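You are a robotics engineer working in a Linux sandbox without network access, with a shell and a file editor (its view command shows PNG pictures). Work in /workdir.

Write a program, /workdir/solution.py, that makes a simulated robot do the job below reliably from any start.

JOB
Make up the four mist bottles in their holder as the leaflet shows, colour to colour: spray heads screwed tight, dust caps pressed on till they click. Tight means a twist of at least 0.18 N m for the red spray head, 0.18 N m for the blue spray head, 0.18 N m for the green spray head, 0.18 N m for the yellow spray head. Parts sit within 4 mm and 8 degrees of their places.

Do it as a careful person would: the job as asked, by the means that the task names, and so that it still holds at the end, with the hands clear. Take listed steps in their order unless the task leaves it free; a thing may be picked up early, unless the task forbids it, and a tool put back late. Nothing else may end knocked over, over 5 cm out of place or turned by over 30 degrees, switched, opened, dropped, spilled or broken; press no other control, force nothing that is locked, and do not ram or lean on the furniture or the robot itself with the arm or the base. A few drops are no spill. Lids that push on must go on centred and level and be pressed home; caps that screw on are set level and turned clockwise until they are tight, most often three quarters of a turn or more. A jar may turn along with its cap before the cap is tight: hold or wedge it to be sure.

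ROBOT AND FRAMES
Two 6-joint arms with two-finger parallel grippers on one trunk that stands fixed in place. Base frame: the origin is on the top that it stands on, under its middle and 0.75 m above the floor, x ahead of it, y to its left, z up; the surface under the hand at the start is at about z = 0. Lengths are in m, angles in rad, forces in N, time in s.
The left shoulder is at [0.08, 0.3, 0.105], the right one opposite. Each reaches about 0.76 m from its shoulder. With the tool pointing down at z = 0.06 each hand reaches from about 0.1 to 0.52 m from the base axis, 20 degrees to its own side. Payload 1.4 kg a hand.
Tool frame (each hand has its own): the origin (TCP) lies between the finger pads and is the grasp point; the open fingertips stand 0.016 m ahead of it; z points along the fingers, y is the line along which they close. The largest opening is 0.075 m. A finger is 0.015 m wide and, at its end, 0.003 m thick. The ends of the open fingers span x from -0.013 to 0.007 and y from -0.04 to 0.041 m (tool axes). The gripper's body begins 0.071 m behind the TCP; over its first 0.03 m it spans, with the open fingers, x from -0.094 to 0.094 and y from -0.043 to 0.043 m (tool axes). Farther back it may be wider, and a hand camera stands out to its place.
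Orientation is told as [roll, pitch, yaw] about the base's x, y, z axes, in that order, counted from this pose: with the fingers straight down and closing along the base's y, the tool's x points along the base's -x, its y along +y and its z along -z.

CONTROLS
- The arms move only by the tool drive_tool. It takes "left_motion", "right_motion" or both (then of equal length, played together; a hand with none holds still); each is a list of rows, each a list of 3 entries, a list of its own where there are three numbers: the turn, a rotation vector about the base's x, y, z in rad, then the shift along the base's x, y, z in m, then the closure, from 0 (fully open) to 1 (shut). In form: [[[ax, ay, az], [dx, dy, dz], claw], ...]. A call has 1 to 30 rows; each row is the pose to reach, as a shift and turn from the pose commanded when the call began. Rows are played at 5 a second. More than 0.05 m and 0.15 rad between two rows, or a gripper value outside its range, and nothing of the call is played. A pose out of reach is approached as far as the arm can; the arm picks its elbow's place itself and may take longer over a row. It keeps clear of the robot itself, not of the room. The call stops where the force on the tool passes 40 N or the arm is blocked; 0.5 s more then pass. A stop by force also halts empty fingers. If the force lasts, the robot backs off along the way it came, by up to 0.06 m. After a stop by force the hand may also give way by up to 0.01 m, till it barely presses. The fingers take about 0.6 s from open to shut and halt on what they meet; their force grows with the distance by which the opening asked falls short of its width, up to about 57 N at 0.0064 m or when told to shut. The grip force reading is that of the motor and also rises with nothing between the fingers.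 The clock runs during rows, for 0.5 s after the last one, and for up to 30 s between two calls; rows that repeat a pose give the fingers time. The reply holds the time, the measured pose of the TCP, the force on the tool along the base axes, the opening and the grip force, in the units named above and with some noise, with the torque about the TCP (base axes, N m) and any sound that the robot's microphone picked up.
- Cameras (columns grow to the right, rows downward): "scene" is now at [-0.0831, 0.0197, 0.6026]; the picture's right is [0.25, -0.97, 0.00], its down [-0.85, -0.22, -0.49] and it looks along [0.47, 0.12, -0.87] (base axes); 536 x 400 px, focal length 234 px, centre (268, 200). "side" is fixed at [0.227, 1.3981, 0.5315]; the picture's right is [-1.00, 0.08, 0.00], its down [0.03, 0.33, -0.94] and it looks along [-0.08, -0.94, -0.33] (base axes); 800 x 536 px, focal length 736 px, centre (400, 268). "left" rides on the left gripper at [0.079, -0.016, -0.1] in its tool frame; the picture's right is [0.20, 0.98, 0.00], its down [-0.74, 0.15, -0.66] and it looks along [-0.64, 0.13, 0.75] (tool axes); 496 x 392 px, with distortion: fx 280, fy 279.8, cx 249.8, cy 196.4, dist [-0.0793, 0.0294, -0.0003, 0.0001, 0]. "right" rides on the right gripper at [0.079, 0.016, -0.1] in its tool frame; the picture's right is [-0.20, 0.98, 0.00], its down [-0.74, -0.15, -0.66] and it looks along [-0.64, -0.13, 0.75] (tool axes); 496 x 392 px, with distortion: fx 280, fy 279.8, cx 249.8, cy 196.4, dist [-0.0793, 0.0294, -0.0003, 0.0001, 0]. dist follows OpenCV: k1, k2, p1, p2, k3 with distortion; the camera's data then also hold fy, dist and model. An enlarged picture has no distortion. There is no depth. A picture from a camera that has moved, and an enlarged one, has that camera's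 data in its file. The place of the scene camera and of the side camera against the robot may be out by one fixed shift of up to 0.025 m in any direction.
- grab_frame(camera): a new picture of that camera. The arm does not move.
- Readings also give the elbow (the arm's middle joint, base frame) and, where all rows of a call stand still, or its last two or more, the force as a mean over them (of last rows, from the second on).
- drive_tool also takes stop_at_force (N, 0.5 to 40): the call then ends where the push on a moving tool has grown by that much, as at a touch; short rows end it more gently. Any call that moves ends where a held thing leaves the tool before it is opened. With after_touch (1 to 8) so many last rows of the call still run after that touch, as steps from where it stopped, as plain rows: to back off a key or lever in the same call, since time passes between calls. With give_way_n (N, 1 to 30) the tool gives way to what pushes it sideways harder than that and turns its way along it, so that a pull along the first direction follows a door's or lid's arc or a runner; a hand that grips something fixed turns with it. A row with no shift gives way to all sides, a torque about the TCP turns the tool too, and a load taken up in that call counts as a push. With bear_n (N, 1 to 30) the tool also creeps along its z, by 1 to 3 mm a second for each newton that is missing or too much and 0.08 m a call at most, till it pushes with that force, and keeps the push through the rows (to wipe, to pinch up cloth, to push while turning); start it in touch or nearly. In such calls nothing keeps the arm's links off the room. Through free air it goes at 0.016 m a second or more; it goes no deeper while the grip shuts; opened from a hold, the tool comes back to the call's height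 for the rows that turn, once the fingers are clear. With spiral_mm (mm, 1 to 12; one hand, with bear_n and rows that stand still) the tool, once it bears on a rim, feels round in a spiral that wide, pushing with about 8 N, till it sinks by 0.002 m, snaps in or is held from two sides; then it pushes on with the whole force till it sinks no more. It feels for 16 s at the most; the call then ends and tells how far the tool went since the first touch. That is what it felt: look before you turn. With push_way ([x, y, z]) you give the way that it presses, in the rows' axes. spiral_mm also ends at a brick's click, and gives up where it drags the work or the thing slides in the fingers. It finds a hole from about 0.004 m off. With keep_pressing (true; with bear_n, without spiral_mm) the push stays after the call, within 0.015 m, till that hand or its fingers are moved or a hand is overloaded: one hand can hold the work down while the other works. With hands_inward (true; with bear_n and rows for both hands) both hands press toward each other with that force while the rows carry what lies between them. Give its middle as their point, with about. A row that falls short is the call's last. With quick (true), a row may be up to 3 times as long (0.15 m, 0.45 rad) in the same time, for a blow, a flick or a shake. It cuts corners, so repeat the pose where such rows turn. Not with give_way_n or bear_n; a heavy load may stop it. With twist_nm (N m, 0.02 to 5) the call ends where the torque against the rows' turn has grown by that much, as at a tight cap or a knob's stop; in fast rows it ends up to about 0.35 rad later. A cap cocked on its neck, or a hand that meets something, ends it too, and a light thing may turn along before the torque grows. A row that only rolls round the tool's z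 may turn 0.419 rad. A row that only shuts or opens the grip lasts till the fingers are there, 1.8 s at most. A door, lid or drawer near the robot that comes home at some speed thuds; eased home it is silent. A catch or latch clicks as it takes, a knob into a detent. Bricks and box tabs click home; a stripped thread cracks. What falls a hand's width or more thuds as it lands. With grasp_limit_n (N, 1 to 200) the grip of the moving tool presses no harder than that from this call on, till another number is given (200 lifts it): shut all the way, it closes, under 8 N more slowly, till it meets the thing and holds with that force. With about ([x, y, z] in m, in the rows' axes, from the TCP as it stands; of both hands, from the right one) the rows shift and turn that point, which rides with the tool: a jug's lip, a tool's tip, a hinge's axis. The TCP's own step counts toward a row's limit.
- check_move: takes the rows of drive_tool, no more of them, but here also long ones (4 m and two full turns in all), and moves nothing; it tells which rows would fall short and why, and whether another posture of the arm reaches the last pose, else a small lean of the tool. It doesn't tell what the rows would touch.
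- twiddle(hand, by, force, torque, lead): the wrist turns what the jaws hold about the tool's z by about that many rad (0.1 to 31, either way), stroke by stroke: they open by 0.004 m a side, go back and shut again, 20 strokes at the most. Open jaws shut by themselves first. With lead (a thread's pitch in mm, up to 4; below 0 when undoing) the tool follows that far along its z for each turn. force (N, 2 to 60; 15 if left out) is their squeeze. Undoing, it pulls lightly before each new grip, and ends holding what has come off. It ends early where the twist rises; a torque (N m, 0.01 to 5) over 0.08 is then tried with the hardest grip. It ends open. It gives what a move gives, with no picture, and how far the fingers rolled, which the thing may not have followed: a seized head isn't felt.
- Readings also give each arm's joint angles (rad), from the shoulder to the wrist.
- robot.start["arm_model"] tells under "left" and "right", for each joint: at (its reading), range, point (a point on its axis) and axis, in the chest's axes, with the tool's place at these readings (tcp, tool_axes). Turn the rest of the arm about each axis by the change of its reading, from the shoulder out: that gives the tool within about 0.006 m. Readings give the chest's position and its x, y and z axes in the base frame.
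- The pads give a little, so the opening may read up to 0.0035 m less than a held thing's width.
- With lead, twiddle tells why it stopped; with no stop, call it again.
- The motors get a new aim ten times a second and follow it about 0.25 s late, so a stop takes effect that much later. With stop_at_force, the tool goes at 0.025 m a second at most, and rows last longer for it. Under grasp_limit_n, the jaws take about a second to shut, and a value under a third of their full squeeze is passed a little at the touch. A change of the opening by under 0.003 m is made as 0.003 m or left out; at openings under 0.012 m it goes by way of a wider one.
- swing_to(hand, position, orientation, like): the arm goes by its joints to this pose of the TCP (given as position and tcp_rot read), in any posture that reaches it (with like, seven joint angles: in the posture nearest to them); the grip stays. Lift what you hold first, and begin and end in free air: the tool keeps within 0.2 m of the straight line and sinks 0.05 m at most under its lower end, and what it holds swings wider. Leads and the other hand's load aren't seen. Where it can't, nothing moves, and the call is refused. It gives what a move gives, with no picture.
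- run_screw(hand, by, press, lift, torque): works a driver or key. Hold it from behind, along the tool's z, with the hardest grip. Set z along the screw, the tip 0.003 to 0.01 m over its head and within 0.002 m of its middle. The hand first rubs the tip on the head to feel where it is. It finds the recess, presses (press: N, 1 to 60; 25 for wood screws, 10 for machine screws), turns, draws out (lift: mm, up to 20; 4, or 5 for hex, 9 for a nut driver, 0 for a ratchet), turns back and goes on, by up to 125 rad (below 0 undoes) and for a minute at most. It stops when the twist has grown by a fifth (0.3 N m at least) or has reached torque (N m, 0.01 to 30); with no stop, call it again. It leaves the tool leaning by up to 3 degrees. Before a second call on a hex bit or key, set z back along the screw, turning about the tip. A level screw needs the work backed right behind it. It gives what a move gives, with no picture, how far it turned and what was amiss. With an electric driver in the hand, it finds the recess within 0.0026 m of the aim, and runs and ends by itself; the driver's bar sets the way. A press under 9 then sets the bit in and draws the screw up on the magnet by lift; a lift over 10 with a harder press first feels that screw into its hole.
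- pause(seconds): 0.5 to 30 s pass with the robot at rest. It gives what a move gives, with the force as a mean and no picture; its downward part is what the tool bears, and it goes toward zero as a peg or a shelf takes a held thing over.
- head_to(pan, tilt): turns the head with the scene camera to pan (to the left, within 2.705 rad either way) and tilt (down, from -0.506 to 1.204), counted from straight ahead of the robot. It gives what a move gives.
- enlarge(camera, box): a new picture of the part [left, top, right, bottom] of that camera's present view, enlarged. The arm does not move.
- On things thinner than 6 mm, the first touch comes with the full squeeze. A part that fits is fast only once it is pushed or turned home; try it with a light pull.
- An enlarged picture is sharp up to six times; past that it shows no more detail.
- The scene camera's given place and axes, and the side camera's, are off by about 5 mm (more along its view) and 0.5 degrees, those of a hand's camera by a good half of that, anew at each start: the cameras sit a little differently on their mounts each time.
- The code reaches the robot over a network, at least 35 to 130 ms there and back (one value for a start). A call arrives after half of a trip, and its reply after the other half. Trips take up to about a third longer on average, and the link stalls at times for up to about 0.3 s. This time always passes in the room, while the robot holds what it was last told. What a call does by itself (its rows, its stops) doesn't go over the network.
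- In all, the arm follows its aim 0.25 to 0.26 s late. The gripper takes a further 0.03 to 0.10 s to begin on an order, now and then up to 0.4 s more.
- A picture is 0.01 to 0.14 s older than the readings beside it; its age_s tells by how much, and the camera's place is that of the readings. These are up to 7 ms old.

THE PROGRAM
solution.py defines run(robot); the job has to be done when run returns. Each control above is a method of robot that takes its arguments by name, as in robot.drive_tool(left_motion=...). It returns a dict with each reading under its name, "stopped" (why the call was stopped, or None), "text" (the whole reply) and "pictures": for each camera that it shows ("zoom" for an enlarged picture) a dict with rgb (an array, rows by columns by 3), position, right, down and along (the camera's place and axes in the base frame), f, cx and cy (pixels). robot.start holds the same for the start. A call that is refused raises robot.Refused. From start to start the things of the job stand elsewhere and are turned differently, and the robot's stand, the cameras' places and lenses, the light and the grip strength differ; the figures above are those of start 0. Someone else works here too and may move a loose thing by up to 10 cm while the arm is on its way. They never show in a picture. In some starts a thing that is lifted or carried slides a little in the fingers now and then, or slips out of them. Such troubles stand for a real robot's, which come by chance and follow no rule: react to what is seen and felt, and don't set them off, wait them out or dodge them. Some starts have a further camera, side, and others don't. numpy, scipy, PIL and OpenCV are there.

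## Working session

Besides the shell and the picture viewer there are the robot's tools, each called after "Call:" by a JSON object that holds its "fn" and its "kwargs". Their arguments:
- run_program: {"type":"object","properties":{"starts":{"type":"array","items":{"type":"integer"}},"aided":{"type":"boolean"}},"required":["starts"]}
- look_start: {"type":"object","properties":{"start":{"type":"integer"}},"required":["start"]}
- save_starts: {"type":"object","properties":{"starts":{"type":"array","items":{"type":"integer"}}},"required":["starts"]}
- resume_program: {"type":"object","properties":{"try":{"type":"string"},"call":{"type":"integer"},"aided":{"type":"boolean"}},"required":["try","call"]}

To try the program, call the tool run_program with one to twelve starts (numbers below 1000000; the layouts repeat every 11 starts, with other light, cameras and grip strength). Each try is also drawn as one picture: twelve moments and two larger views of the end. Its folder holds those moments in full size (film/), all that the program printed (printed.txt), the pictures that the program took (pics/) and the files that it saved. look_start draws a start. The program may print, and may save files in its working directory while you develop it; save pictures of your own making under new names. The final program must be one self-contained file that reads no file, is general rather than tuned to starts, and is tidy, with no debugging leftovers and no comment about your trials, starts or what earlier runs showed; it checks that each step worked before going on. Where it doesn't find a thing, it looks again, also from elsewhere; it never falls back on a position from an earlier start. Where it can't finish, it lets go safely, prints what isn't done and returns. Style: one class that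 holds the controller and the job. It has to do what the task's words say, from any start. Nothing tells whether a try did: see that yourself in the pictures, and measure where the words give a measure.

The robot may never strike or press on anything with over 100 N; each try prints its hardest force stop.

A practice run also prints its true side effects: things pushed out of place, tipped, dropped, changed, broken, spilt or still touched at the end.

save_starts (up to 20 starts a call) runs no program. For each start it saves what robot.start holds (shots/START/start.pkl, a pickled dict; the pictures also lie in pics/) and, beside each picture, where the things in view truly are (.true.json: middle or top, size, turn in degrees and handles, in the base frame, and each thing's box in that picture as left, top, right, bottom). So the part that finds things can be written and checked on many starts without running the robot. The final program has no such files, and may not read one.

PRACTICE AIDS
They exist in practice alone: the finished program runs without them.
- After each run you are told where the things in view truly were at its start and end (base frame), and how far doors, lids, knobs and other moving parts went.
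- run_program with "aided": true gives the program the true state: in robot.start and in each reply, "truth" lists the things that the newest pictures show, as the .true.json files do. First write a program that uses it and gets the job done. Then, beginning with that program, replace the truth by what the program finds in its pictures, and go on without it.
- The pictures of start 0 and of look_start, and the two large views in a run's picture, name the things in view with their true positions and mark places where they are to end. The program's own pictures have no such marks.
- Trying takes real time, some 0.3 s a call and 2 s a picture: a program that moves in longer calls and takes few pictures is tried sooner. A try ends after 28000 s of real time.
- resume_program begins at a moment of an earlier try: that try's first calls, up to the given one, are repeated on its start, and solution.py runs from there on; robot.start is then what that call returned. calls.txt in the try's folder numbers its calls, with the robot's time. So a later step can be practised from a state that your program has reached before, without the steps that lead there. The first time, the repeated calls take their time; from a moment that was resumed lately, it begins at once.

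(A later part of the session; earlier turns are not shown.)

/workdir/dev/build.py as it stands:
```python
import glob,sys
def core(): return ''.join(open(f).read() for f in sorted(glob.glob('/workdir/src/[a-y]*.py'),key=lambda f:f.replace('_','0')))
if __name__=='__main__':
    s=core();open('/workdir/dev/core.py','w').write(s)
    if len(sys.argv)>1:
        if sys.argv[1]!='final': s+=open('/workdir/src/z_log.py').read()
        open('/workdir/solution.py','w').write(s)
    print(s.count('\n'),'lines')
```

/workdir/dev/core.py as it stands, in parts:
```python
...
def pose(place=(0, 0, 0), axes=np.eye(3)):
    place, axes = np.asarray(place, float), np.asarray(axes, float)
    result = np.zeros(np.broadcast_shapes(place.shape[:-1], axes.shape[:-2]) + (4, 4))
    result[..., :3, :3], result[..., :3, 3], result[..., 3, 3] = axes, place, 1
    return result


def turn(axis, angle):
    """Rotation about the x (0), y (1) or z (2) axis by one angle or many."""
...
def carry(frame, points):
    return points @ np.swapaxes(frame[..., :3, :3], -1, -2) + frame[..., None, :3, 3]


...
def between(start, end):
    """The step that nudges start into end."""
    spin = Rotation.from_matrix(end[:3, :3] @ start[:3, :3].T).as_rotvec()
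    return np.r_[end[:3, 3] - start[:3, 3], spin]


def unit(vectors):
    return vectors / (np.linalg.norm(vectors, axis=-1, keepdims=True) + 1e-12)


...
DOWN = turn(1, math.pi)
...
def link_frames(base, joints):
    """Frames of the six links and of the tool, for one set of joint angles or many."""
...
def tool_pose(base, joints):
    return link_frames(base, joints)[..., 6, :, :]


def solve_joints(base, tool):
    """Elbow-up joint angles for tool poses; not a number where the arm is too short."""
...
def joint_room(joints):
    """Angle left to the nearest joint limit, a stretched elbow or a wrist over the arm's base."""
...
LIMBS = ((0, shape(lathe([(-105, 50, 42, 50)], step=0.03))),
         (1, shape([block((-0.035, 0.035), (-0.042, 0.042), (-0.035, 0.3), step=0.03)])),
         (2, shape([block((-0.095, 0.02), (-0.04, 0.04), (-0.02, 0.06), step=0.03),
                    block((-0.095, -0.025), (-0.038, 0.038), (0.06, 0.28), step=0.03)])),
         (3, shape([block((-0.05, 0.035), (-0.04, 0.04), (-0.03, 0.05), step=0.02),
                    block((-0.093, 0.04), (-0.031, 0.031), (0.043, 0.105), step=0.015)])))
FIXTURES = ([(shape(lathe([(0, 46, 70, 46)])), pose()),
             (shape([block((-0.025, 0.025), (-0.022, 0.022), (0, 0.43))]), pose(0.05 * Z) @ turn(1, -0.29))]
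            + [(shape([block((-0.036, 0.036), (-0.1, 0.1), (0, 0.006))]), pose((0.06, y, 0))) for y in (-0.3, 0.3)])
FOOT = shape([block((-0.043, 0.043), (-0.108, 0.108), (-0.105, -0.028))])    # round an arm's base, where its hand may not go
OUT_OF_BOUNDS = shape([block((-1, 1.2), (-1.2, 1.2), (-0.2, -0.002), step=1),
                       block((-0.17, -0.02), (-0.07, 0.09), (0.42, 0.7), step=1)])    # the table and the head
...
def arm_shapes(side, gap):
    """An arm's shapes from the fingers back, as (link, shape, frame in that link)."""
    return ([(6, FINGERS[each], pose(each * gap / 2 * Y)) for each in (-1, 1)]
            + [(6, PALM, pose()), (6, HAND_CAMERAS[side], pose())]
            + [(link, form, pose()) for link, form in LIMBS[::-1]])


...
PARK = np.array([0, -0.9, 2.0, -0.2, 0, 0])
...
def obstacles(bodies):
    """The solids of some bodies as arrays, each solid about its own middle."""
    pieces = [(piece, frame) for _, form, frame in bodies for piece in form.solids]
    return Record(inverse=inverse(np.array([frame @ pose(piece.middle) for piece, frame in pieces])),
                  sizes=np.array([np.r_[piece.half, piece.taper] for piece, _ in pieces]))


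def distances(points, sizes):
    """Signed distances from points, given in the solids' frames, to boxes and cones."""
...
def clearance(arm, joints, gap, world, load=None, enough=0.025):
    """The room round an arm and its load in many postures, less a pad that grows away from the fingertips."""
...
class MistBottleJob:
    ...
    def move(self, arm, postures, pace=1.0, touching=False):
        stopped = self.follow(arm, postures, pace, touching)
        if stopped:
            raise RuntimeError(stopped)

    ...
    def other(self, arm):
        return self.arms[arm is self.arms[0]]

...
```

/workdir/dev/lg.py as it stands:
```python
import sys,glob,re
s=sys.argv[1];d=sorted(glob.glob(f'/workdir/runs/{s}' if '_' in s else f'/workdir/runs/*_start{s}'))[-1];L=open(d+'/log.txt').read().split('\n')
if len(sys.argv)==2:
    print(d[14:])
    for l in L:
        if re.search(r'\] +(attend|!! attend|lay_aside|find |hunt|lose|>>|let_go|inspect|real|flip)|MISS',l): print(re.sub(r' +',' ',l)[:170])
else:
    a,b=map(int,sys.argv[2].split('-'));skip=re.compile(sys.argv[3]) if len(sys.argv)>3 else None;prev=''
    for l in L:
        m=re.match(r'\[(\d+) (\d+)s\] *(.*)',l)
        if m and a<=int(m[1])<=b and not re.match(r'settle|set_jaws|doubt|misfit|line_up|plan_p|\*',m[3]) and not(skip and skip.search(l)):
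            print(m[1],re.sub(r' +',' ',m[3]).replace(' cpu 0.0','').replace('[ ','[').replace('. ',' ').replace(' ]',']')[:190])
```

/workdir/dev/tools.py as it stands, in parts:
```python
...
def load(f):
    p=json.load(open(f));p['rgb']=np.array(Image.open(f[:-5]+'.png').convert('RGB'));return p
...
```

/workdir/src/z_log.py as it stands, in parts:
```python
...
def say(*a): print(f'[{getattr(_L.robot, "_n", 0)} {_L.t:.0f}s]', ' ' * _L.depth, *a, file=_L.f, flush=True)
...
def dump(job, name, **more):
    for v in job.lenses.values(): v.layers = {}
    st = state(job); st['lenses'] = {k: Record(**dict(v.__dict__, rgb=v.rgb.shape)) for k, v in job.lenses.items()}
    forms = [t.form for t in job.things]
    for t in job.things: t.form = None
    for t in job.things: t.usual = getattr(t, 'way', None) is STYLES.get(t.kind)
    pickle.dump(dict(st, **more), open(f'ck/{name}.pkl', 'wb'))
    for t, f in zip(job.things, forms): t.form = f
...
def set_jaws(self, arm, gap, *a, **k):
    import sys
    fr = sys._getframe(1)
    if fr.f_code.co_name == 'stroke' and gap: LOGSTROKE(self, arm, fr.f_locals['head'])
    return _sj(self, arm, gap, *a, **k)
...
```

```bash
cd /workdir/src; cat b2_plan.py e_plan.py
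```

```text
# ---------------------------------------------------------------- grips and clearance

PARK = np.array([0, -0.9, 2.0, -0.2, 0, 0])
SPINS = turn(2, np.radians(np.arange(0, 360, 10)))
WIGGLE = (0.1, 0.2, 0.1, 0, -0.1, -0.2, -0.1, 0)
PITCH = 0.0028
PATIENCE = 6    # failures after which a part is given up
TIGHT = 0.21, 0.25    # N m, both over what the job asks for
LIGHT_PUSH, HARD_PUSH = 10, 25    # N on a head, so that its bottle does not turn along


def style(stations, point, leans, best_lean, opening, back, lift, deeper=0.0, **more):
    """Grips at heights on a part's axis, with the tool leaning from that axis by some degrees.

    A nearly level tool goes `deeper`.  The part's `centred` points come to lie midway between the jaws.
    """
    grips = [pose(station * Z) @ turn(1, -math.radians(lean)) @ DOWN
             @ pose(np.interp(lean, (50, 80), (0, deeper)) * Z - point)
             for station in stations for lean in leans]
    dislike = [0.15 * rank + 0.002 * abs(abs(lean) - best_lean) for rank in range(len(stations)) for lean in leans]
    return Record(grips=np.array(grips), dislike=np.array(dislike), opening=opening, back=back, lift=lift,
                  centred=np.outer(stations[0] + np.array([-0.008, 0.008]), Z), **more)


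def askew(station, depth, skews, opening, widths):
    """Grips on a lying part that are turned about the tool's z, as far as from end to end."""
    way = style((station,), (0, 0, depth), range(-130, 131, 10), 90, opening, 0.035, 0.035, widths=widths, force=15)
    keep = way.dislike < 0.09
    way.grips = (way.grips[keep, None] @ turn(2, np.radians(skews))).reshape(-1, 4, 4)
    way.dislike, way.centred = np.repeat(way.dislike[keep], len(skews)), station * Z[None]
    return way


def endwise(length, depth):
    """Grips on the two ends of a lying part."""
    grips = pose(length / 2 * Z) @ turn(0, np.radians([-90, 90])) @ pose(-depth * Z)
    return Record(grips=grips, dislike=np.zeros(2), opening=length + 0.014, back=0.035, lift=0.035,
                  centred=length / 2 * Z + 0.008 * AROUND[::8], widths=(length, length), force=15)


# A carried part is lined up at the `entry` heights over its seat until its place is known within `sure`.
# It is lowered to `drop` over the seat and let go once it is within `snug`, in the end within `slack`,
# and no more than `lean` off the upright.
STYLES = {
    "bottle": style((0.09, 0.07), (-0.004, 0, 0.003), range(-110, 111, 10), 25, 0.075, 0.075, 0.065,
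                    widths=(0.046, 0.046), force=20, entry=(0.043,), drop=0.0005, snug=0.006, slack=0.015, lean=0.07, sure=0.0015),
    "tube": style((0.1295,), (0.0005, 0, 0.0105), range(-60, 101, 10), 45, 0.03, 0.055, 0.138, deeper=0.003,
                  widths=(0.0098, 0.0098), force=15, entry=(0.125, 0.02), drop=0.002, snug=0.008, slack=0.008, lean=0.1, sure=0.002),
    "head": style((0.009,), (-0.002, 0, 0.008), range(-130, 131, 10), 85, 0.05, 0.055, 0.06,
                  widths=(0.03, 0.03), force=20, entry=(0.028, 0.011), drop=0.001, snug=0.0045, slack=0.0085, lean=0.25, sure=0.001),
    "cap": style((0.017,), (-0.002, 0, 0.009), range(-130, 131, 10), 80, 0.044, 0.055, 0.06,
                 widths=(0.0232, 0.0232), force=20, entry=(0.03,), drop=0.001, snug=0.0085, slack=0.0085, lean=0.25, sure=0.001),
    "screw": style((0.0105,), (-0.003, 0, 0.008), range(0, 51, 5), 0, 0.046, 0.045, 0.01, widths=(0.03, 0.03)),
    "press": style((0.03,), (0.004, 0, 0.0154), range(0, 61, 10), 15, 0.0, 0.02, 0.03),
}
# These grips need less room.  They only serve to take a part to a better place on the table.
SPARE_STYLES = {
    "bottle": [style((0.095, 0.05), (-0.002, 0, 0.007), range(-110, 111, 10), 25, 0.062, 0.04, 0.035,
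                     widths=(0.046, 0.046), force=20),
               style((0.129,), (-0.001, 0, 0.0105), range(-110, 111, 10), 25, 0.04, 0.03, 0.025,
                     widths=(0.022, 0.022), force=20)],
    "tube": [],
    "head": [style((0.009,), (-0.001, 0, 0.0095), range(-155, 156, 10), 85, 0.042, 0.035, 0.035, widths=(0.03, 0.03), force=20),
             endwise(0.0438, 0.0125), askew(0.013, 0.01, (-45, -25, 25, 45), 0.06, (0.018, 0.05))],
    "cap": [style((0.015,), (-0.001, 0, 0.0095), range(-145, 146, 10), 90, 0.035, 0.035, 0.035, widths=(0.0233, 0.0233), force=20),
            endwise(0.03, 0.009), askew(0.015, 0.009, (-55, -25, 25, 55), 0.048, (0.0233, 0.038))],
}
SEATS = {"bottle": pose(0.005 * Z), "tube": pose(0.019 * Z), "head": pose(0.129 * Z), "cap": pose(0.02 * Z)}
HEAD_HOME, CAP_HOME = 0.12, 0.0187    # heights on the bottle and on the head when screwed and pressed home


def spun(frames):
    """Frames of round parts turned about their axes in steps, the first with its y level."""
    level = frames @ turn(2, np.arctan2(frames[..., 2, 1], frames[..., 2, 0]))
    return level[..., None, :, :] @ SPINS


def obstacles(bodies):
    """The solids of some bodies as arrays, each solid about its own middle."""
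    pieces = [(piece, frame) for _, form, frame in bodies for piece in form.solids]
    return Record(inverse=inverse(np.array([frame @ pose(piece.middle) for piece, frame in pieces])),
                  sizes=np.array([np.r_[piece.half, piece.taper] for piece, _ in pieces]))


def distances(points, sizes):
    """Signed distances from points, given in the solids' frames, to boxes and cones."""
    (x, y, z), (a, b, c, taper) = np.moveaxis(points, -1, 0), np.moveaxis(sizes, -1, 0)
    radial = (np.hypot(x, y) - a + abs(taper) * c - taper * np.clip(z, -c, c)) / np.hypot(1, taper)
    boxy = np.isnan(taper)
    gaps = np.where(boxy, abs(x) - a, radial), np.where(boxy, abs(y) - b, -1), abs(z) - c
    return np.sqrt(sum(gap.clip(0) ** 2 for gap in gaps)) + functools.reduce(np.maximum, gaps).clip(None, 0)


def clearance(arm, joints, gap, world, load=None, enough=0.025):
    """The room round an arm and its load in many postures, less a pad that grows away from the fingertips."""
    frames = link_frames(arm.base, joints)
    least = np.full(len(joints), enough)
    own = obstacles([(arm, form, pose()) for link, form in LIMBS if link < 2] + [(arm, FOOT, pose())])
    below = np.concatenate([frames[:, :2], np.broadcast_to(arm.base, (len(joints), 1, 4, 4))], axis=1)
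    places = np.concatenate([np.broadcast_to(world.inverse, (len(joints),) + world.inverse.shape),
                             own.inverse @ inverse(below)], axis=1)
    sizes = np.vstack([world.sizes, own.sizes + np.outer((1, 0, 0), (0.015, 0.015, 0.015, 0))])
    for link, form, offset in arm_shapes(arm.side, gap)[:-1] + ([(6, load.form, load.local)] if load else []):
        placed = frames[:, link] @ offset
        count = len(sizes) if link == 6 else len(world.sizes)
        centres = np.einsum("nmij,nj->nmi", places[:, :count, :3], placed @ np.r_[form.middle, 1])
        rows, columns = np.nonzero(distances(centres, sizes[:count]) < form.radius + 0.012 + least[:, None].clip(0))
        local = places[rows, columns] @ placed[rows]
        for piece in form.solids:
            pad = 0.012 if link < 6 else max(0, -0.045 * offset[2] @ np.r_[piece.middle, 1])
            apart = distances(local[:, :3] @ np.r_[piece.middle, 1], sizes[columns]) - np.linalg.norm(piece.half)
            near = (apart - pad < least[rows]) & (least[rows] > -0.01)
            apart = distances(carry(local[near], piece.skin), sizes[columns[near], None]).min(1, initial=1)
            np.minimum.at(least, rows[near], apart - pad if link > 1 else 2.5 * (apart - 0.003))
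    return least


def lowest(arm, joints):
    """The height of the lowest point of the forearm and the hand in many postures."""
    frames = link_frames(arm.base, joints)
    return np.min([carry(frames[:, link] @ offset, piece.corners)[..., 2].min(1)
                   for link, form, offset in arm_shapes(arm.side, arm.gap) if link > 1 for piece in form.solids], axis=0)


def joint_line(start, end, step=0.04):
    return np.linspace(start, end, math.ceil(abs(end - start).max() / step) + 2)


def longest_run(flags):
    """Indices of the longest stretch of true flags round a circle."""
    runs = [list(group) for good, group in itertools.groupby(range(2 * len(flags)), lambda i: flags[i % len(flags)])
            if good]
    return np.array(max(runs, key=len, default=[]), int)[:len(flags)] % len(flags)
    # ------------------------------------------------------------ planning

    def world(self, arm, ignored=None, parked=True):
        """What an arm has to keep clear of, with the other arm parked or where it is."""
        skipped = [each for each in (arm, arm.held, ignored) if each]
        skipped += [part for stack in self.stacks for part in stack if arm.held is stack[0] and part.done]
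        return obstacles([body for body in self.bodies(parked) if body[0] not in skipped]
                         + [(None, OUT_OF_BOUNDS, pose())])

    def headroom(self):
        """The height to keep above while a bottle may stand unseen."""
        return 0.0 if all(bottle.known for bottle in self.bottles) else 0.15

    def room(self, arm, joints):
        return joint_room(joints - self.errors[arm.offsets])

    def ease(self, arm, tools, gap, world, spare):
        """How well, from 0 to 1, an arm fits at tool poses with some room to spare."""
        joints = solve_joints(arm.base, tools)
        merits = np.clip((self.room(arm, joints) - 0.03) / 0.12, 0, 1)
        alive = np.flatnonzero(merits)
        for some in np.array_split(alive, len(alive) // 400 + 1) if len(alive) else ():
            room = clearance(arm, joints[some], gap, world, enough=0.007 + spare)
            merits[some] = np.clip((room - spare) / 0.007, 0, merits[some]) * (1 - 0.04 * abs(joints[some, 4:]).sum(1))
        return merits

    def rate(self, arm, tools, way, world, most=1.0):
        """Merits, from 0 (impossible) to `most`, of tool poses that are reached from above, or better from behind too."""
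        merits = np.where((abs(tools[..., 2, 1]) < 0.55) & (tools[..., 2, 2] < 0.7), most, 0.0).ravel()
        flat, fair = tools.reshape(-1, 4, 4), 0.5 * (way.lift > 0.02)
        for back, lift, spare, least in ((0, 1, 0.004, 0), (0, 0, 0.001, 0), (0, 0.5, 0.001, 0),
                                         (1, 0, 0.004, fair), (0.5, 0, 0.001, fair)):
            alive = merits > least
            stage = pose(lift * way.lift * Z) @ flat[alive] @ pose(-back * way.back * Z)
            merits[alive] = np.clip(self.ease(arm, stage, way.opening, world, spare), least, merits[alive])
        return merits.reshape(tools.shape[:-2])

    def standoff(self, arm, tool, thing):
        """The step from a grip to a pose clear of the thing: back along the tool where there is room, else up."""
        way = thing.way
        behind = tool @ pose(np.outer((-0.5, -1), way.back * Z))
        if self.ease(arm, behind, way.opening, self.world(arm, thing), 0.003).min() > 0.2:
            return -way.back * tool[:3, 2]
        return min(way.lift, 0.06) * Z

    def grip_merits(self, thing, frames, way, most=(1.0, 1.0)):
        """Merits by frame, arm, spin and grip, which are no higher than `most` gives by arm and grip."""
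        tools = spun(np.array(frames))[:, :, None] @ way.grips
        return np.stack([self.rate(arm, tools, way, self.world(arm, thing), limit)
                         for arm, limit in zip(self.arms, most)], axis=1)

    def free_rests(self, thing, arms):
        """Batches of rest poses on clear table, the handiest for these arms first."""
        spots = np.array(list(itertools.product(np.arange(0.1, 0.55, 0.04), np.arange(-0.64, 0.65, 0.04), [0.03])))
        spots = spots[(spots[:, :2] @ self.desk[:, :2].T + self.desk[:, 2]).max(1) < 0]
        world = obstacles([body for body in self.bodies(parked=True) if body[0] is not thing])
        room = distances(carry(world.inverse, spots), world.sizes[:, None]).min(0)
        tall = distances(carry(world.inverse, spots + 0.1 * Z), world.sizes[:, None]).min(0)
        awkward = sum(abs(np.linalg.norm((spots - arm.base[:3, 3])[:, :2], axis=1) - 0.3) for arm in arms)
        awkward += self.random.uniform(0, 0.1, len(spots)) - room.clip(0, 0.07) - 3 * tall.clip(0, 0.14)
        spots = spots[np.argsort(awkward)][room[np.argsort(awkward)] > thing.form.radius + 0.025]
        rests = [SPINS[:1] @ rest if is_upright(rest) else SPINS[::2] @ rest
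                 for rest in RESTS[thing.kind][:2 if thing.kind == "bottle" else 1]]
        for first in range(0, min(len(spots), 36), 3):
            yield (pose(spots[first:first + 3] * (1, 1, 0))[:, None] @ np.vstack(rests)).reshape(-1, 4, 4)

    def plan_relay(self, thing, way, first, last):
        """A rest on the table between a first and a last grip, whose merits are given by arm and grip."""
        best = Record(merit=0, frame=None, merits=0 * first)
        arms = [self.arms[merits.max(1).argmax()] for merits in (first, last)]
        for tried, rests in enumerate(self.free_rests(thing, arms)):
            downs = self.grip_merits(thing, rests, way, first * (first > best.merit)).max(2)
            rests, downs = (each[downs.max((1, 2)) > best.merit] for each in (rests, downs))
            if len(rests):
                down = downs.max((1, 2))
                up = self.grip_merits(thing, rests, STYLES[thing.kind], last * (last > best.merit)).max((1, 2, 3))
                index = np.argmax(np.minimum(down, up) + 0.1 * (down + up))
                if min(down[index], up[index]) > best.merit:
                    best = Record(merit=min(down[index], up[index]), frame=rests[index], merits=downs[index])
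            if best.merit > min(first.max(), last.max(), 0.7) * (0.85 - 0.07 * tried):
                break
        return best

    def plan_pick(self, thing, goal):
        """The arm, the style and the tool's pose on the thing, for the goal or for a relay."""
        usual, frame, plans = STYLES[thing.kind], self.frame(thing), []
        there = self.grip_merits(thing, [goal], usual)[0].max(1)
        for rank, way in enumerate([usual] + SPARE_STYLES[thing.kind]):
            here = self.grip_merits(thing, [frame], way)[0]
            if way is usual:
                plans.append((np.minimum(here.max(1), there).max(), way, here, there))
            worth = min(here.max(), there.max(), 0.7) * 0.4 / (1 + 0.3 * rank)
            if worth > max(plan[0] for plan in plans) * 1.2:
                relay = self.plan_relay(thing, way, here.max(1), there)
                plans.append((min(worth, relay.merit * 0.5), way, here, relay.merits))
        merit, way, here, onward = max(plans, key=lambda plan: plan[0])
        if merit <= 0:
            raise RuntimeError(f"no grip takes the {thing.name} to its place")
        both = np.minimum(here, onward[:, None])
        score = np.sqrt(both) + 0.2 * (here + onward[:, None]) - way.dislike
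        score += self.random.uniform(0, min(0.12 * thing.tries, 0.4), score.shape)
        arm, spin, grip = np.unravel_index(np.where(both > 0, score, -1).argmax(), score.shape)
        return self.arms[arm], way, inverse(frame) @ spun(frame)[spin] @ way.grips[grip]

    def plan_place(self, arm, goal):
        """The best turn about its axis in which the held thing can be put at a goal, and its merit."""
        frames = spun(goal)
        merits = self.rate(arm, frames @ inverse(arm.held.local), arm.held.way, self.world(arm))
        steady = merits + 0.1 * (np.roll(merits, 1) + np.roll(merits, -1)) * (merits > 0)
        index = np.argmax(steady * self.random.uniform(1 - min(0.15 * arm.held.tries, 0.5), 1, len(merits)))
        return inverse(goal) @ frames[index], merits[index]

    def plan_rest(self, arm, goal=None):
        """A rest on the table for the held thing, if possible one from which it can go on to a goal."""
        thing, usual = arm.held, STYLES[arm.held.kind]
        way = Record(**{**vars(thing.way), "grips": inverse(thing.local)[None]})
        last = np.ones((2, len(usual.grips))) if goal is None else self.grip_merits(thing, [goal], usual)[0].max(1)
        return self.plan_relay(thing, way, np.array([[float(each is arm)] for each in self.arms]), last)

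    def share_out_tubes(self):
        """Gives each bottle one of the loose tubes, so that one hand can take each the whole way."""
        stacks = [stack for stack in self.stacks if stack[1].known and stack[1].parent in (self.rack, None)]
        tubes, way = [stack[1] for stack in stacks], STYLES["tube"]
        here, there = ([self.grip_merits(tube, [where(tube)], way)[0].max(1) for tube in tubes]
                       for where in (self.frame, self.goal))
        for stack, index in zip(stacks, max(itertools.permutations(range(len(tubes))), key=lambda order: sum(
                math.log(0.02 + np.minimum(here[index], goal).max()) for index, goal in zip(order, there)))):
            stack[1], tubes[index].support = tubes[index], stack[0]

    def plan_press(self, cap):
        """The arm, and the tool's pose from the cap's origin, to press it with the shut fingertips."""
        way = STYLES["press"]
        merits = self.grip_merits(cap, [pose(self.frame(cap)[:3, 3])], way)[0]
        if merits.max() <= 0:
            raise RuntimeError(f"no hand can press the {cap.name}")
        score = np.sqrt(merits) - 3 * way.dislike + self.random.uniform(0, 0.1 * cap.tries, merits.shape)
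        arm, spin, grip = np.unravel_index(np.where(merits > 0, score, -1).argmax(), score.shape)
        return self.arms[arm], SPINS[spin] @ way.grips[grip]

    def plan_strokes(self, head):
        """The arm, the grip and the clockwise run of angles in which a head can be turned farthest."""
        way, plans = STYLES["screw"], []
        frames = [pose(self.frame(head.parent)[:3, 3] + height * Z) for height in (HEAD_HOME, head.local[2, 3])]
        for arm, merits in zip(self.arms, self.grip_merits(head, frames, way).min(0)):
            for grip, column, dislike in zip(way.grips, merits.T, way.dislike):
                run = longest_run(column > 0.1)[:23]
                if len(run) > 2:
                    angles = np.unwrap(run * math.tau / len(SPINS))[::-1]
                    plans.append((math.log(len(run) - 1) - 6 * dislike, arm, grip, angles))
        if not plans:
            raise RuntimeError(f"no hand can turn the {head.name}")
        return max(plans, key=lambda plan: plan[0] + self.random.uniform(0, 0.1 * head.tries))[1:]

    def viewpoint(self, arm, target, ranges, owners, used, along, margin):
        """A posture, unlike the used ones, in which the hand's camera sees a point, best from along an axis."""
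        cameras = (pose(target) @ SPINS[::2, None, None, None] @ turn(1, np.array([0.15, 0.5, 0.85, 1.2]))[:, None, None]
                   @ DOWN @ SPINS[::3, None] @ pose(-np.outer(ranges, Z)) @ turn(0, -0.2)).reshape(-1, 4, 4)
        joints = solve_joints(arm.base, cameras @ inverse(CAMERA_MOUNTS[arm.name]))
        eyes, joints = (each[self.room(arm, joints) > 0.15] for each in (cameras[:, :3, 3], joints))
        planes = np.concatenate([form.planes @ inverse(frame) for other, form, frame in self.bodies()
                                 if other is None or other not in (arm, *owners)])
        score = self.random.uniform(0, 0.2, len(joints)) - 0.15 * np.linalg.norm(joints - arm.joints, axis=1)
        if len(used):
            score += 0.6 * np.linalg.norm(joints[:, None] - used, axis=2).min(1).clip(0, 2.2)
        if along is not None:
            score += 2 * abs(unit(eyes - target) @ along)
        world = self.world(arm, parked=False)
        for some in np.array_split(np.argsort(-score), len(score) // 60 + 1) if len(score) else ():
            good = (pierce(planes, target, eyes[some]).min(1) > 1) & (lowest(arm, joints[some]) > self.headroom())
            good &= clearance(arm, joints[some], arm.gap, world, arm.held, margin) >= margin
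            if good.any():
                return joints[some[good.argmax()]]
        return None

    def route(self, arm, goal):
        """Postures between which straight joint moves are clear, from a roadmap that is checked as it is used."""
        world, ends = self.world(arm, parked=False), np.array([self.true_joints(arm), goal])
        at_ends = clearance(arm, ends, arm.gap, world, arm.held) - 0.001
        least_room = min(0.04, self.room(arm, ends).min() - 0.005)
        floor = min(self.headroom(), lowest(arm, ends).min()) - 0.01

        def free(joints, margin):
            needed = (at_ends + 0.04 * abs(joints[:, None] - ends).max(2)).min(1).clip(None, margin)
            return ((self.room(arm, joints) > least_room) & (lowest(arm, joints) > floor)
                    & (clearance(arm, joints, arm.gap, world, arm.held) >= needed))

        if free(joint_line(*ends, 0.025), 0.025).all():
            return [goal]
        line = np.linspace(*ends, 5)
        raised = np.vstack([line + rise * np.array(way) for rise in (0.12, 0.3, 0.6)
                            for way in ((0, -1, 0, 0, 0, 0), (0, -1, 0, 0.8, 0, 0), (0, -1, 0.8, 0, 0, 0))])
        for margin, count in ((0.025, 60), (0.015, 200), (0.006, 300)):
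            around = np.vstack([line, raised, [PARK] * 8])[self.random.integers(len(raised) + 13, size=count)]
            nodes = np.vstack([raised, PARK, around + self.random.normal(0, 0.3, (count, 6))])
            nodes = np.vstack([ends, nodes[free(nodes, margin)]])
            costs = np.linalg.norm((nodes[:, None] - nodes) * (1.5, 1.5, 1.2, 1, 1, 0.7), axis=2) + 0.3
            checked = set()
            for _ in range(count):
                before = dijkstra(costs, indices=1, return_predecessors=True)[1]
                if before[0] < 0:
                    break
                path = [0]
                while path[-1] != 1:
                    path.append(before[path[-1]])
                for a, b in zip(path, path[1:]):
                    if (a, b) not in checked and not free(joint_line(nodes[a], nodes[b], 0.025), margin).all():
                        costs[a, b] = costs[b, a] = 0
                        break
                    checked.add((a, b))
                else:
                    return nodes[path[1:]]
        return []
```

```bash
cd /workdir/dev; grep -l check_move *.py; ls *.py | tr '\n' ' '; grep -h "out of reach" ../runs/04[0-5]*/log.txt | sed 's/.*(row [0-9]*: //; s/; short.*//' | sort | uniq -c; grep "out of reach" ../runs/04[0-5]*/log.txt | cut -c9-60 | awk '{print $1}' | tr '\n' ' '
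```

```text
x2.py
blk.py blobfit.py boxfit.py build.py bundle.py cal4.py core.py db.py db2.py e1.py e10.py e11.py e12.py e13.py e2.py e3.py e4.py e5.py e6.py e7.py e8.py e9.py ed.py ev.py fake.py fingercal.py fr.py grid.py kin.py lay.py lg.py modelfit.py mv.py ov.py pu.py pu2.py refit.py rel.py shapecal.py sm.py t1.py t10.py t11.py t12.py t2.py t20.py t21.py t3.py t4.py t5.py t6.py t7.py t8.py t9.py tools.py tq.py tq2.py x1.py x2.py x2h.py x3.py x3h.py x4.py       1 the arm can't take that pose from this posture
     42 the arm would meet the robot's body
044_start75/log.txt:[1232 044_start75/log.txt:[1362 044_start75/log.txt:[1363 044_start76/log.txt:[1843 044_start76/log.txt:[1855 044_start76/log.txt:[1870 044_start76/log.txt:[1883 044_start76/log.txt:[1892 044_start76/log.txt:[1901 044_start76/log.txt:[1910 044_start76/log.txt:[1920 044_start76/log.txt:[1932 044_start76/log.txt:[1943 044_start76/log.txt:[1967 044_start76/log.txt:[1990 044_start76/log.txt:[1998 044_start76/log.txt:[2008 044_start78/log.txt:[824 044_start78/log.txt:[854 044_start78/log.txt:[879 044_start78/log.txt:[903 044_start78/log.txt:[923 044_start78/log.txt:[938 044_start78/log.txt:[951 044_start78/log.txt:[1713 045_start86/log.txt:[1341 045_start86/log.txt:[1342 045_start86/log.txt:[1354 045_start86/log.txt:[1355 045_start86/log.txt:[1364 045_start86/log.txt:[1365 045_start86/log.txt:[1375 045_start86/log.txt:[1376 045_start86/log.txt:[1388 045_start86/log.txt:[1389 045_start86/log.txt:[1399 045_start86/log.txt:[1400 045_start87/log.txt:[1637 045_start87/log.txt:[1645 045_start87/log.txt:[1656 045_start87/log.txt:[1682 045_start89/log.txt:[657 045_start89/log.txt:[682 
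```

```bash
cd /workdir/dev; cat x2.py; export PYTHONPATH=$PYTHONPATH:/workdir/dev:/workdir; python - <<'E'
import glob,pickle,re,numpy as np
from core import *
np.set_printoptions(precision=2,suppress=True,linewidth=200)
for d in sorted(glob.glob('/workdir/runs/04[0-5]*')):
    try: L=open(d+'/log.txt',errors='ignore').read().split('\n')
    except: continue
    ns={int(l[1:].split()[0]):l for l in L if "meet the robot" in l}
    if not ns: continue
    f=open(d+'/drive.pkl','rb'); last=None
    while 1:
        try: n,kw,a,b=pickle.load(f)
        except EOFError: break
        if n in ns:
            s='left' if 'left_motion' in kw else 'right'; side=1 if s=='left' else -1
            q=b[s+'_joint angles']; j=np.array([-side*q[0],q[1],q[3],q[4],side*(math.pi/2-q[5]),-side*q[6]])
            if last is None or abs(j-last).max()>.1: print(d[-11:],n,s,np.array(b[s+'_position'])*1e3,j,b[s+'_finger_gap'],ns[n][-32:])
            last=j
E
```

```text
import pickle
arm=job.arms[0];head=arm.held;bottle=head.support;tube=job.stacks[0][1];way=head.way
spin,merit=job.plan_place(arm,job.goal(head));seat=head.seat@spin
def aim(h,off=(0,0)): return pose((off[0],off[1],h))@job.frame(bottle)@seat@inverse(head.local)
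def T(name,near=None):
    c=[t for t in _L.truth if t['name']==name]
    if near is not None: c.sort(key=lambda t:np.linalg.norm(np.array(t['centre'])-near))
    t=c[0];R=turn(2,math.radians(t['yaw']))@turn(0,math.radians(t['tilt']));return np.array(t['centre']),R[:3,2]
def rel():
    h,hz=T(head.name);b,bz=T(bottle.name);t,tz=T('dip tube',b)
    ho=h-.0219*hz;top=b+.0675*bz;tt=t+.0658*tz
    return f'rim-neck {(ho-top)*1e3} ceil-stem {(ho+.016*hz-tt)*1e3} tilt {math.degrees(angle_between(hz,bz)):.1f} est {(job.frame(head)[:3,3]-(job.frame(bottle)@pose(.135*Z))[:3,3])*1e3}'
job.reach(arm,aim(.05));job.watch(arm,[head,bottle],job.bounds(head,bottle),wide=True)
pts=carry(job.goal(head),np.outer((-.005,.055),Z))
job.line_up(arm,lambda:aim(.028),[head,bottle],pts,lambda:job.doubt(head,bottle)<.001)
rng=np.random.default_rng(0)
job.settle(arm,aim(.06))
# dead band
q0=job.true_joints(arm)
for i in range(50):
    d=rng.normal(0,1,6)*rng.choice([.003,.006,.012])
    if i%5==4: d=q0-job.true_joints(arm)
    job.move(arm,[job.true_joints(arm)+d],.4)
job.settle(arm,aim(.028))

for i in range(6):
    off=np.array([.0013,0])
    job.settle(arm,aim(.011,off));job.look('left',[head,bottle],pts);a=rel()
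    job.slide(arm,aim(.003,off),.3);job.look('left',[head,bottle],pts)
    say('EXP',a,'\n      EXP ->',rel())
    if job.misfit(head,job.goal(head))[1]>.0045: break
r=job.note(robot.drive_tool(left_motion=[[[0,0,0],[0,0,0],arm.claw]]*4,bear_n=5,spiral_mm=3,push_way=[0,0,-1]));say('EXP',r['text'][:400])
job.loosen(head,SLIP);job.look('left',[head,bottle],pts);say('EXP spiral',rel())
job.set_jaws(arm,.05);job.look('left',[],pts);say('EXP open',rel())
# body margin
arm=job.arms[1];out=[];T0=tool_pose(arm.home,arm.joints)
while len(out)<260:
    az=rng.uniform(-2.3,2.3);z=rng.uniform(.01,.16);u=np.array([math.cos(az),math.sin(az),0])
    R=turn(2,rng.uniform(-3.2,3.2))@turn(1,rng.uniform(-1.7,1.7)*rng.uniform())@DOWN
    line=pose(arm.home[:3,3]*(1,1,0)+z*Z+np.outer(np.arange(.24,.04,-.01),u))@R;q=solve_joints(arm.home,line);ok=joint_room(q)>.03
    n=len(ok) if ok.all() else ok.argmin()
    if n<2: continue
    w=obstacles([(None,OUT_OF_BOUNDS,pose((0,0,-1)))]);c=clearance(arm,q[:n],arm.gap,w)
    if c[0]<.02 or c[-1]>.005: continue
    path=np.vstack([tool_pose(arm.home,np.linspace(arm.joints,q[0],7)[1:]),line[1:n]])
    rows=[[s[3:].tolist(),s[:3].tolist(),arm.claw] for s in (between(T0,p) for p in path)]
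    try: out.append((q[:n],line[:n],arm.gap,robot.check_move(right_motion=rows)['text']))
    except robot.Refused as e: out.append((None,None,None,str(e)))
pickle.dump(out,open('body.pkl','wb'))
044_start75 1362 left [ 45.8 107.5  41.5] [-1.47 -0.15  2.31  0.92  0.2  -0.01] 0.0437 y; short by 0.005 m and 0.0 rad)
044_start76 1843 left [189.8 287.8 134.7] [-0.12 -0.72  2.24  1.26 -0.05 -0.12] 0.029 ; short by 0.001 m and 0.07 rad)
044_start78 824 left [ 158.3 -185.4  138.8] [-1.52  0.45  1.36  0.71 -0.63 -0.7 ] 0.0285 ; short by 0.007 m and 0.07 rad)
044_start78 1713 right [ 171.7 -203.7  145.3] [ 1.09 -0.96  2.36  1.12  0.44  0.42] 0.0293 y; short by 0.016 m and 0.0 rad)
045_start86 1341 left [ 47.4 110.1  39.3] [-1.46 -0.15  2.32  0.91  0.2  -0.  ] 0.0442 y; short by 0.004 m and 0.0 rad)
045_start87 1637 left [193.  302.7 134.9] [ 0.   -0.71  2.24  1.26 -0.04 -0.1 ] 0.0287 dy; short by 0.0 m and 0.07 rad)
045_start89 657 left [ 155.9 -183.   137.6] [-1.53  0.45  1.37  0.72 -0.64 -0.72] 0.0293  short by 0.009 m and 0.087 rad)
```

```bash
cd /workdir/dev; export PYTHONPATH=$PYTHONPATH:/workdir/dev:/workdir; cat > bd.py <<'E'
import numpy as np
from core import *
np.set_printoptions(precision=1,suppress=True,linewidth=200)
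NM=['fin-','fin+','palm','cam','wrist','fore','upper','base']
def table(side,j,gap,top=4):
    home=pose((0.06,0.3*side,0.105));oh=pose((0.06,-0.3*side,0.105))
    fr=link_frames(home,j);fo=link_frames(oh,PARK)
    B=[('trunk',)+FIXTURES[0],('mast',)+FIXTURES[1],('plate-',)+FIXTURES[2],('plate+',)+FIXTURES[3],('foot',FOOT,home),('ofoot',FOOT,oh),('base',LIMBS[0][1],fr[0]),('upper',LIMBS[1][1],fr[1])]
    B+=[('o'+n,form,fo[l]@off) for n,(l,form,off) in zip(NM,arm_shapes(-side,.075))]
    out=[]
    for n,(l,form,off) in list(zip(NM,arm_shapes(side,gap)))[:-1]:
        for k,piece in enumerate(form.solids):
            pts=carry(fr[l]@off,piece.skin)
            for bn,bf,bfr in B:
                if l<6 and bn in('base','upper','foot','plate-','plate+'): continue
                w=obstacles([(None,bf,bfr)]);d=distances(carry(w.inverse,pts),w.sizes[:,None]).min()
                out.append((d*1e3,f'{n}{k}/{bn}'))
    return sorted(out)[:top]
if __name__=='__main__':
  for side,j,g in [(1,[-1.47,-0.15,2.31,0.92,0.2,-0.01],.0437),(1,[-0.12,-0.72,2.24,1.26,-0.05,-0.12],.029),(1,[-1.52,0.45,1.36,0.71,-0.63,-0.7],.0285),(-1,[1.09,-0.96,2.36,1.12,0.44,0.42],.029),(1,[-1.53,0.45,1.37,0.72,-0.64,-0.72],.029)]:
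    print(j,[f'{n} {d:.0f}' for d,n in table(side,np.array(j),g,7)])
E
python bd.py; ls -la ../runs/*/body.pkl
```

```text
[-1.47, -0.15, 2.31, 0.92, 0.2, -0.01] ['fin-4/mast 5', 'fin-5/mast 5', 'palm0/mast 20', 'fin-3/trunk 23', 'fin-4/trunk 25', 'fin-2/trunk 30', 'cam0/upper 31']
[-0.12, -0.72, 2.24, 1.26, -0.05, -0.12] ['cam0/upper 10', 'cam1/upper 36', 'cam0/base 42', 'fin+0/upper 62', 'fin+1/upper 62', 'cam1/base 63', 'fin+2/upper 65']
[-1.52, 0.45, 1.36, 0.71, -0.63, -0.7] ['fin-0/oupper 62', 'fin-4/obase 63', 'fin-5/obase 63', 'fin-1/oupper 64', 'fin-4/oupper 66', 'fin-5/oupper 66', 'fin-2/oupper 68']
[1.09, -0.96, 2.36, 1.12, 0.44, 0.42] ['cam0/base 0', 'cam0/upper 3', 'cam1/base 25', 'cam1/upper 30', 'palm0/base 63', 'fin-2/upper 64', 'fin-3/upper 64']
[-1.53, 0.45, 1.37, 0.72, -0.64, -0.72] ['fin-0/oupper 62', 'fin-4/obase 62', 'fin-5/obase 62', 'fin-1/oupper 64', 'fin-4/oupper 65', 'fin-5/oupper 65', 'fin-0/ofoot 67']
-rw-r--r-- 1 agent agent 861664 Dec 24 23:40 ../runs/031_start67/body.pkl
```

```bash
cd /workdir/dev; export PYTHONPATH=$PYTHONPATH:/workdir/dev:/workdir; python lg.py 89 645-660 | cut -c1-200; python - <<'E'
import pickle,numpy as np
f=open('/workdir/runs/045_start89/drive.pkl','rb')
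while 1:
    n,kw,a,b=pickle.load(f)
    if n==657: print({k:v for k,v in b.items() if 'joint' in k or 'position' in k}); print(np.round(np.array([r[0]+r[1] for r in kw['left_motion']]),3)); break
E
```

```text
646 TQ [-0.02, 0.0, -0.03] F [-1.1, 2.0, -0.8] z 121.0 [(-56.0, 0, 0.073), (43.0, 0, 0.148)]
647 gap 0.0462 0.1
648 -> None 2.094 cpu 1.1
648 stroke left red spray head [-8.1 0 13.3]  25
651 left [0.4 -0.2 0.3] [-0.3 -0 -0.1] F [0.5, -0.3, -0.3]
652 see#652 left f386 0.5s rhe:0.92/1 ghe:0.98/0 yhe:0.77/0 ho:1.00/0 rbo:0.87/0 bbo:0.92/0 gbo:0.84/0 ybo:0.92/0 ra:0.97/0 tu:0.94/0 | rhe E[-2.4 0 0.8] 0d rbo E[-2.5 0.5 -0.3] 1d 
654 left [-0.2 0.3 -0.2] [0.4 -0.3 0.4] F [-1.1, -3.8, 1.7]
655 gap 0.0293 59.0
657 >> left hand out of reach, approached as far as the arm can: row 6 (row 6: the arm would meet the robot's body; short by 0.009 m and 0.087 rad)
658 TQ [0.37, -0.03, 0.12] F [0.2, -1.6, 1.9] z 120.5 [(-70.0, 0, 0.073), (-76.0, 0, 0.147)]
659 gap 0.0462 0.1
660 -> None 0.3491 cpu 0.6
660 stroke left red spray head [-8.1 0 13.3]  25
{'left_position': [0.1559, -0.183, 0.1376], 'left_joint angles': [1.531, 0.447, 0.0, 1.372, 0.721, 2.211, 0.721], 'right_position': [0.2778, -0.3069, 0.559], 'right_joint angles': [0.021, -0.887, 0.0, 1.99, -0.241, 1.614, -0.098]}
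[[-0.002  0.014 -0.05   0.002  0.004  0.002]
 [ 0.009  0.026 -0.104  0.003  0.009  0.   ]
 [ 0.02   0.037 -0.158  0.004  0.016 -0.002]
 [ 0.031  0.053 -0.211  0.006  0.022 -0.004]
 [ 0.042  0.072 -0.265  0.007  0.027 -0.006]
 [ 0.051  0.089 -0.32   0.008  0.033 -0.008]
 [ 0.06   0.112 -0.375  0.009  0.039 -0.01 ]
 [ 0.068  0.138 -0.429  0.01   0.045 -0.012]
 [ 0.073  0.162 -0.484  0.01   0.05  -0.014]
 [ 0.077  0.192 -0.535  0.011  0.055 -0.016]
 [ 0.078  0.223 -0.587  0.011  0.059 -0.018]
 [ 0.077  0.252 -0.64   0.012  0.063 -0.02 ]
 [ 0.072  0.286 -0.69   0.012  0.066 -0.021]
 [ 0.065  0.318 -0.741  0.012  0.068 -0.022]
 [ 0.056  0.35  -0.791  0.013  0.07  -0.023]
 [ 0.043  0.381 -0.841  0.013  0.07  -0.023]
 [ 0.028  0.41  -0.892  0.014  0.071 -0.023]
 [ 0.018  0.443 -0.942  0.014  0.069 -0.024]
 [-0.     0.469 -0.993  0.015  0.068 -0.023]
 [-0.02   0.493 -1.045  0.017  0.066 -0.022]
 [-0.038  0.514 -1.099  0.018  0.063 -0.021]
 [-0.06   0.533 -1.153  0.02   0.06  -0.02 ]
 [-0.077  0.548 -1.209  0.022  0.056 -0.018]
 [-0.095  0.56  -1.266  0.025  0.051 -0.016]
 [-0.115  0.571 -1.322  0.028  0.047 -0.014]
 [-0.115  0.571 -1.322  0.028  0.047 -0.014]]
```

```bash
cd /workdir/dev; export PYTHONPATH=$PYTHONPATH:/workdir/dev:/workdir; python - <<'E'
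import pickle
o=pickle.load(open('/workdir/runs/031_start67/body.pkl','rb'))
for x in o[:4]: print(x[3][:500]);print()
E
ls ../runs/045_start86/ck | tr '\n' ' '; cat ../runs/045_start86/calls.txt | sed -n '1324,1328p' | cut -c1-150
```

```text
right hand would fall short: row 6, 17, 18, 19, 20, 21, 22, 23, 24, 25 (row 6: joint 3 at its end (1 is at the shoulder); short by 0.04 m and 4.73 rad; no clear posture reaches the last pose from here)

every row is in reach

every row is in reach

right hand would fall short: row 14, 15, 16, 17, 18, 19, 20, 21, 22, 23 (row 14: the arm would meet the robot's body; short by 0.01 m and 0.0 rad; no clear posture reaches the last pose from here)

end.pkl miss1015.pkl miss1016.pkl miss1029.pkl miss1030.pkl miss1042.pkl miss1043.pkl miss1056.pkl miss1057.pkl miss1067.pkl miss1068.pkl miss1075.pkl miss1076.pkl miss1085.pkl miss1086.pkl miss1096.pkl miss1097.pkl miss1107.pkl miss1108.pkl miss1116.pkl miss1117.pkl miss1128.pkl miss1129.pkl miss1140.pkl miss1148.pkl miss1149.pkl miss1404.pkl miss1405.pkl miss1406.pkl miss1407.pkl miss168.pkl miss173.pkl miss240.pkl miss242.pkl miss243.pkl miss245.pkl miss250.pkl miss251.pkl miss258.pkl miss259.pkl miss309.pkl miss314.pkl miss315.pkl miss320.pkl miss321.pkl miss322.pkl miss323.pkl miss358.pkl miss361.pkl miss367.pkl miss373.pkl miss413.pkl miss415.pkl miss459.pkl miss460.pkl miss630.pkl miss631.pkl miss813.pkl miss814.pkl t111.pkl t1131.pkl t1167.pkl t1217.pkl t1275.pkl t1326.pkl t1344.pkl t1357.pkl t1367.pkl t1378.pkl t1391.pkl t145.pkl t185.pkl t218.pkl t287.pkl t337.pkl t393.pkl t430.pkl t602.pkl t783.pkl t82.pkl t968.pkl 1324 1944.2 s drive_tool
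1325 1945.7 s drive_tool
1326 1947.6 s drive_tool
1327 1950.8 s drive_tool
1328 1951.0 s enlarge
```

```bash
cd /workdir/dev; export PYTHONPATH=$PYTHONPATH:/workdir/dev:/workdir; cat > x5.py <<'E'
import pickle,time
for arm in job.arms: job.move(arm,[arm.joints-(0,.8,0,0,0,0),PARK])
rng=np.random.default_rng(0);out=[];t0=time.time()
for arm,gap in ((job.arms[0],.044),(job.arms[1],.044),(job.arms[0],.075),(job.arms[1],.02)):
    job.set_jaws(arm,gap);T0=tool_pose(arm.home,arm.joints);o=job.other(arm)
    fo=link_frames(o.home,o.joints)
    B=[(None,f,fr) for f,fr in FIXTURES]+[(o,form,fo[l]@off) for l,form,off in arm_shapes(o.side,o.gap)]
    w=obstacles(B+[(None,OUT_OF_BOUNDS,pose())]);a=Record(base=arm.home,side=arm.side);n=0
    while n<330:
        N=200
        P=np.c_[rng.uniform(-.1,.33,N),arm.side*rng.uniform(-.3,.55,N),rng.choice([.012,.015,.09,.14],N)]
        R=turn(2,rng.uniform(-3.2,3.2,N))@turn(1,rng.uniform(-1.8,1.8,N)*rng.uniform(0,1,N)**.7)@turn(0,rng.normal(0,.15,N))@DOWN
        T=pose(P)@R;q=solve_joints(arm.home,T);ok=joint_room(q)>.03
        T,q=T[ok],q[ok]
        if not len(q): continue
        c=clearance(a,q,gap,w,enough=.06)
        for t,cc in zip(T,c):
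            if not(-.008<cc<.02 or cc>0 and rng.uniform()<.08): continue
            for _ in range(6):
                u=unit(rng.normal(0,1,3)*(1,1,.3)+(.5,0,1.2))
                line=pose(np.outer(np.r_[.1,.08,.06,.05,.04,.03,.025,.02,.016,.012,.008,.004,0],u))@t;ql=solve_joints(arm.home,line)
                if (joint_room(ql)>.02).all():
                    qq=np.vstack([np.linspace(arm.joints,ql[0],11)[1:],ql[1:]]);cl=clearance(a,qq,gap,w,enough=.06)
                    if cl[:10].min()>.02: break
            else: continue
            rows=[[s[3:].tolist(),s[:3].tolist(),arm.claw] for s in (between(T0,p) for p in tool_pose(arm.home,qq))]
            try: out.append((arm.side,gap,qq,cl,o.joints.copy(),o.gap,robot.check_move(**{arm.name+'_motion':rows})['text']));n+=1
            except robot.Refused as e: pass
    pickle.dump(out,open('body.pkl','wb'));say('done',len(out),time.time()-t0)
E
echo '{"do":"/workdir/dev/x5.py","maxfail":12}' > opts.json; python build.py dev
```

```text
2309 lines
```

Call:
{"fn": "run_program", "kwargs": {"starts": [86], "aided": true}}

```text
start 86: the program ran to its end; ended at 200 s after 1365 calls; force stops 0; side effects: none; picture: runs/046_start86/film.png
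truly, at the start (base frame, m): bottle holder middle [0.185, 0.505, 0.02], turned 175.0 degrees; red mist bottle middle [0.397, 0.55, 0.068], turned -145.0 degrees; dip tube middle [0.393, 0.106, 0.077], turned -89.0 degrees; blue mist bottle middle [0.293, 0.72, 0.068], turned -133.0 degrees; dip tube middle [0.394, 0.058, 0.077], turned -89.0 degrees; green mist bottle middle [0.211, 0.871, 0.068], turned 95.0 degrees; dip tube middle [0.395, 0.01, 0.077], turned -89.0 degrees; yellow mist bottle middle [0.087, 0.663, 0.068], turned 98.0 degrees; dip tube middle [0.396, -0.038, 0.077], turned -89.0 degrees; red spray head middle [0.232, 0.391, 0.013], turned -43.0 degrees; red dust cap middle [0.313, 0.345, 0.012], turned -156.0 degrees; blue spray head middle [0.167, -0.108, 0.013], turned -123.0 degrees; blue dust cap middle [0.169, 0.088, 0.012], turned -107.0 degrees; green spray head middle [0.362, 0.323, 0.013], turned 179.0 degrees; green dust cap middle [0.253, -0.003, 0.012], turned 51.0 degrees; yellow spray head middle [0.212, 0.198, 0.013], turned -80.0 degrees
truly, at the end (base frame, m): bottle holder middle [0.185, 0.505, 0.02], turned 175.0 degrees; red mist bottle middle [0.397, 0.55, 0.068], turned -145.0 degrees; dip tube middle [0.393, 0.106, 0.077], turned -89.0 degrees; blue mist bottle middle [0.293, 0.72, 0.068], turned -133.0 degrees; dip tube middle [0.394, 0.058, 0.077], turned -89.0 degrees; green mist bottle middle [0.211, 0.871, 0.068], turned 95.0 degrees; dip tube middle [0.395, 0.01, 0.077], turned -89.0 degrees; yellow mist bottle middle [0.087, 0.663, 0.068], turned 98.0 degrees; dip tube middle [0.396, -0.038, 0.077], turned -89.0 degrees; red spray head middle [0.232, 0.391, 0.013], turned -43.0 degrees; red dust cap middle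 [0.313, 0.345, 0.012], turned -156.0 degrees; blue spray head middle [0.167, -0.108, 0.013], turned -123.0 degrees; blue dust cap middle [0.169, 0.088, 0.012], turned -107.0 degrees; green spray head middle [0.362, 0.323, 0.013], turned 179.0 degrees; green dust cap middle [0.253, -0.003, 0.012], turned 51.0 degrees; yellow spray head middle [0.212, 0.198, 0.013], turned -80.0 degrees
```

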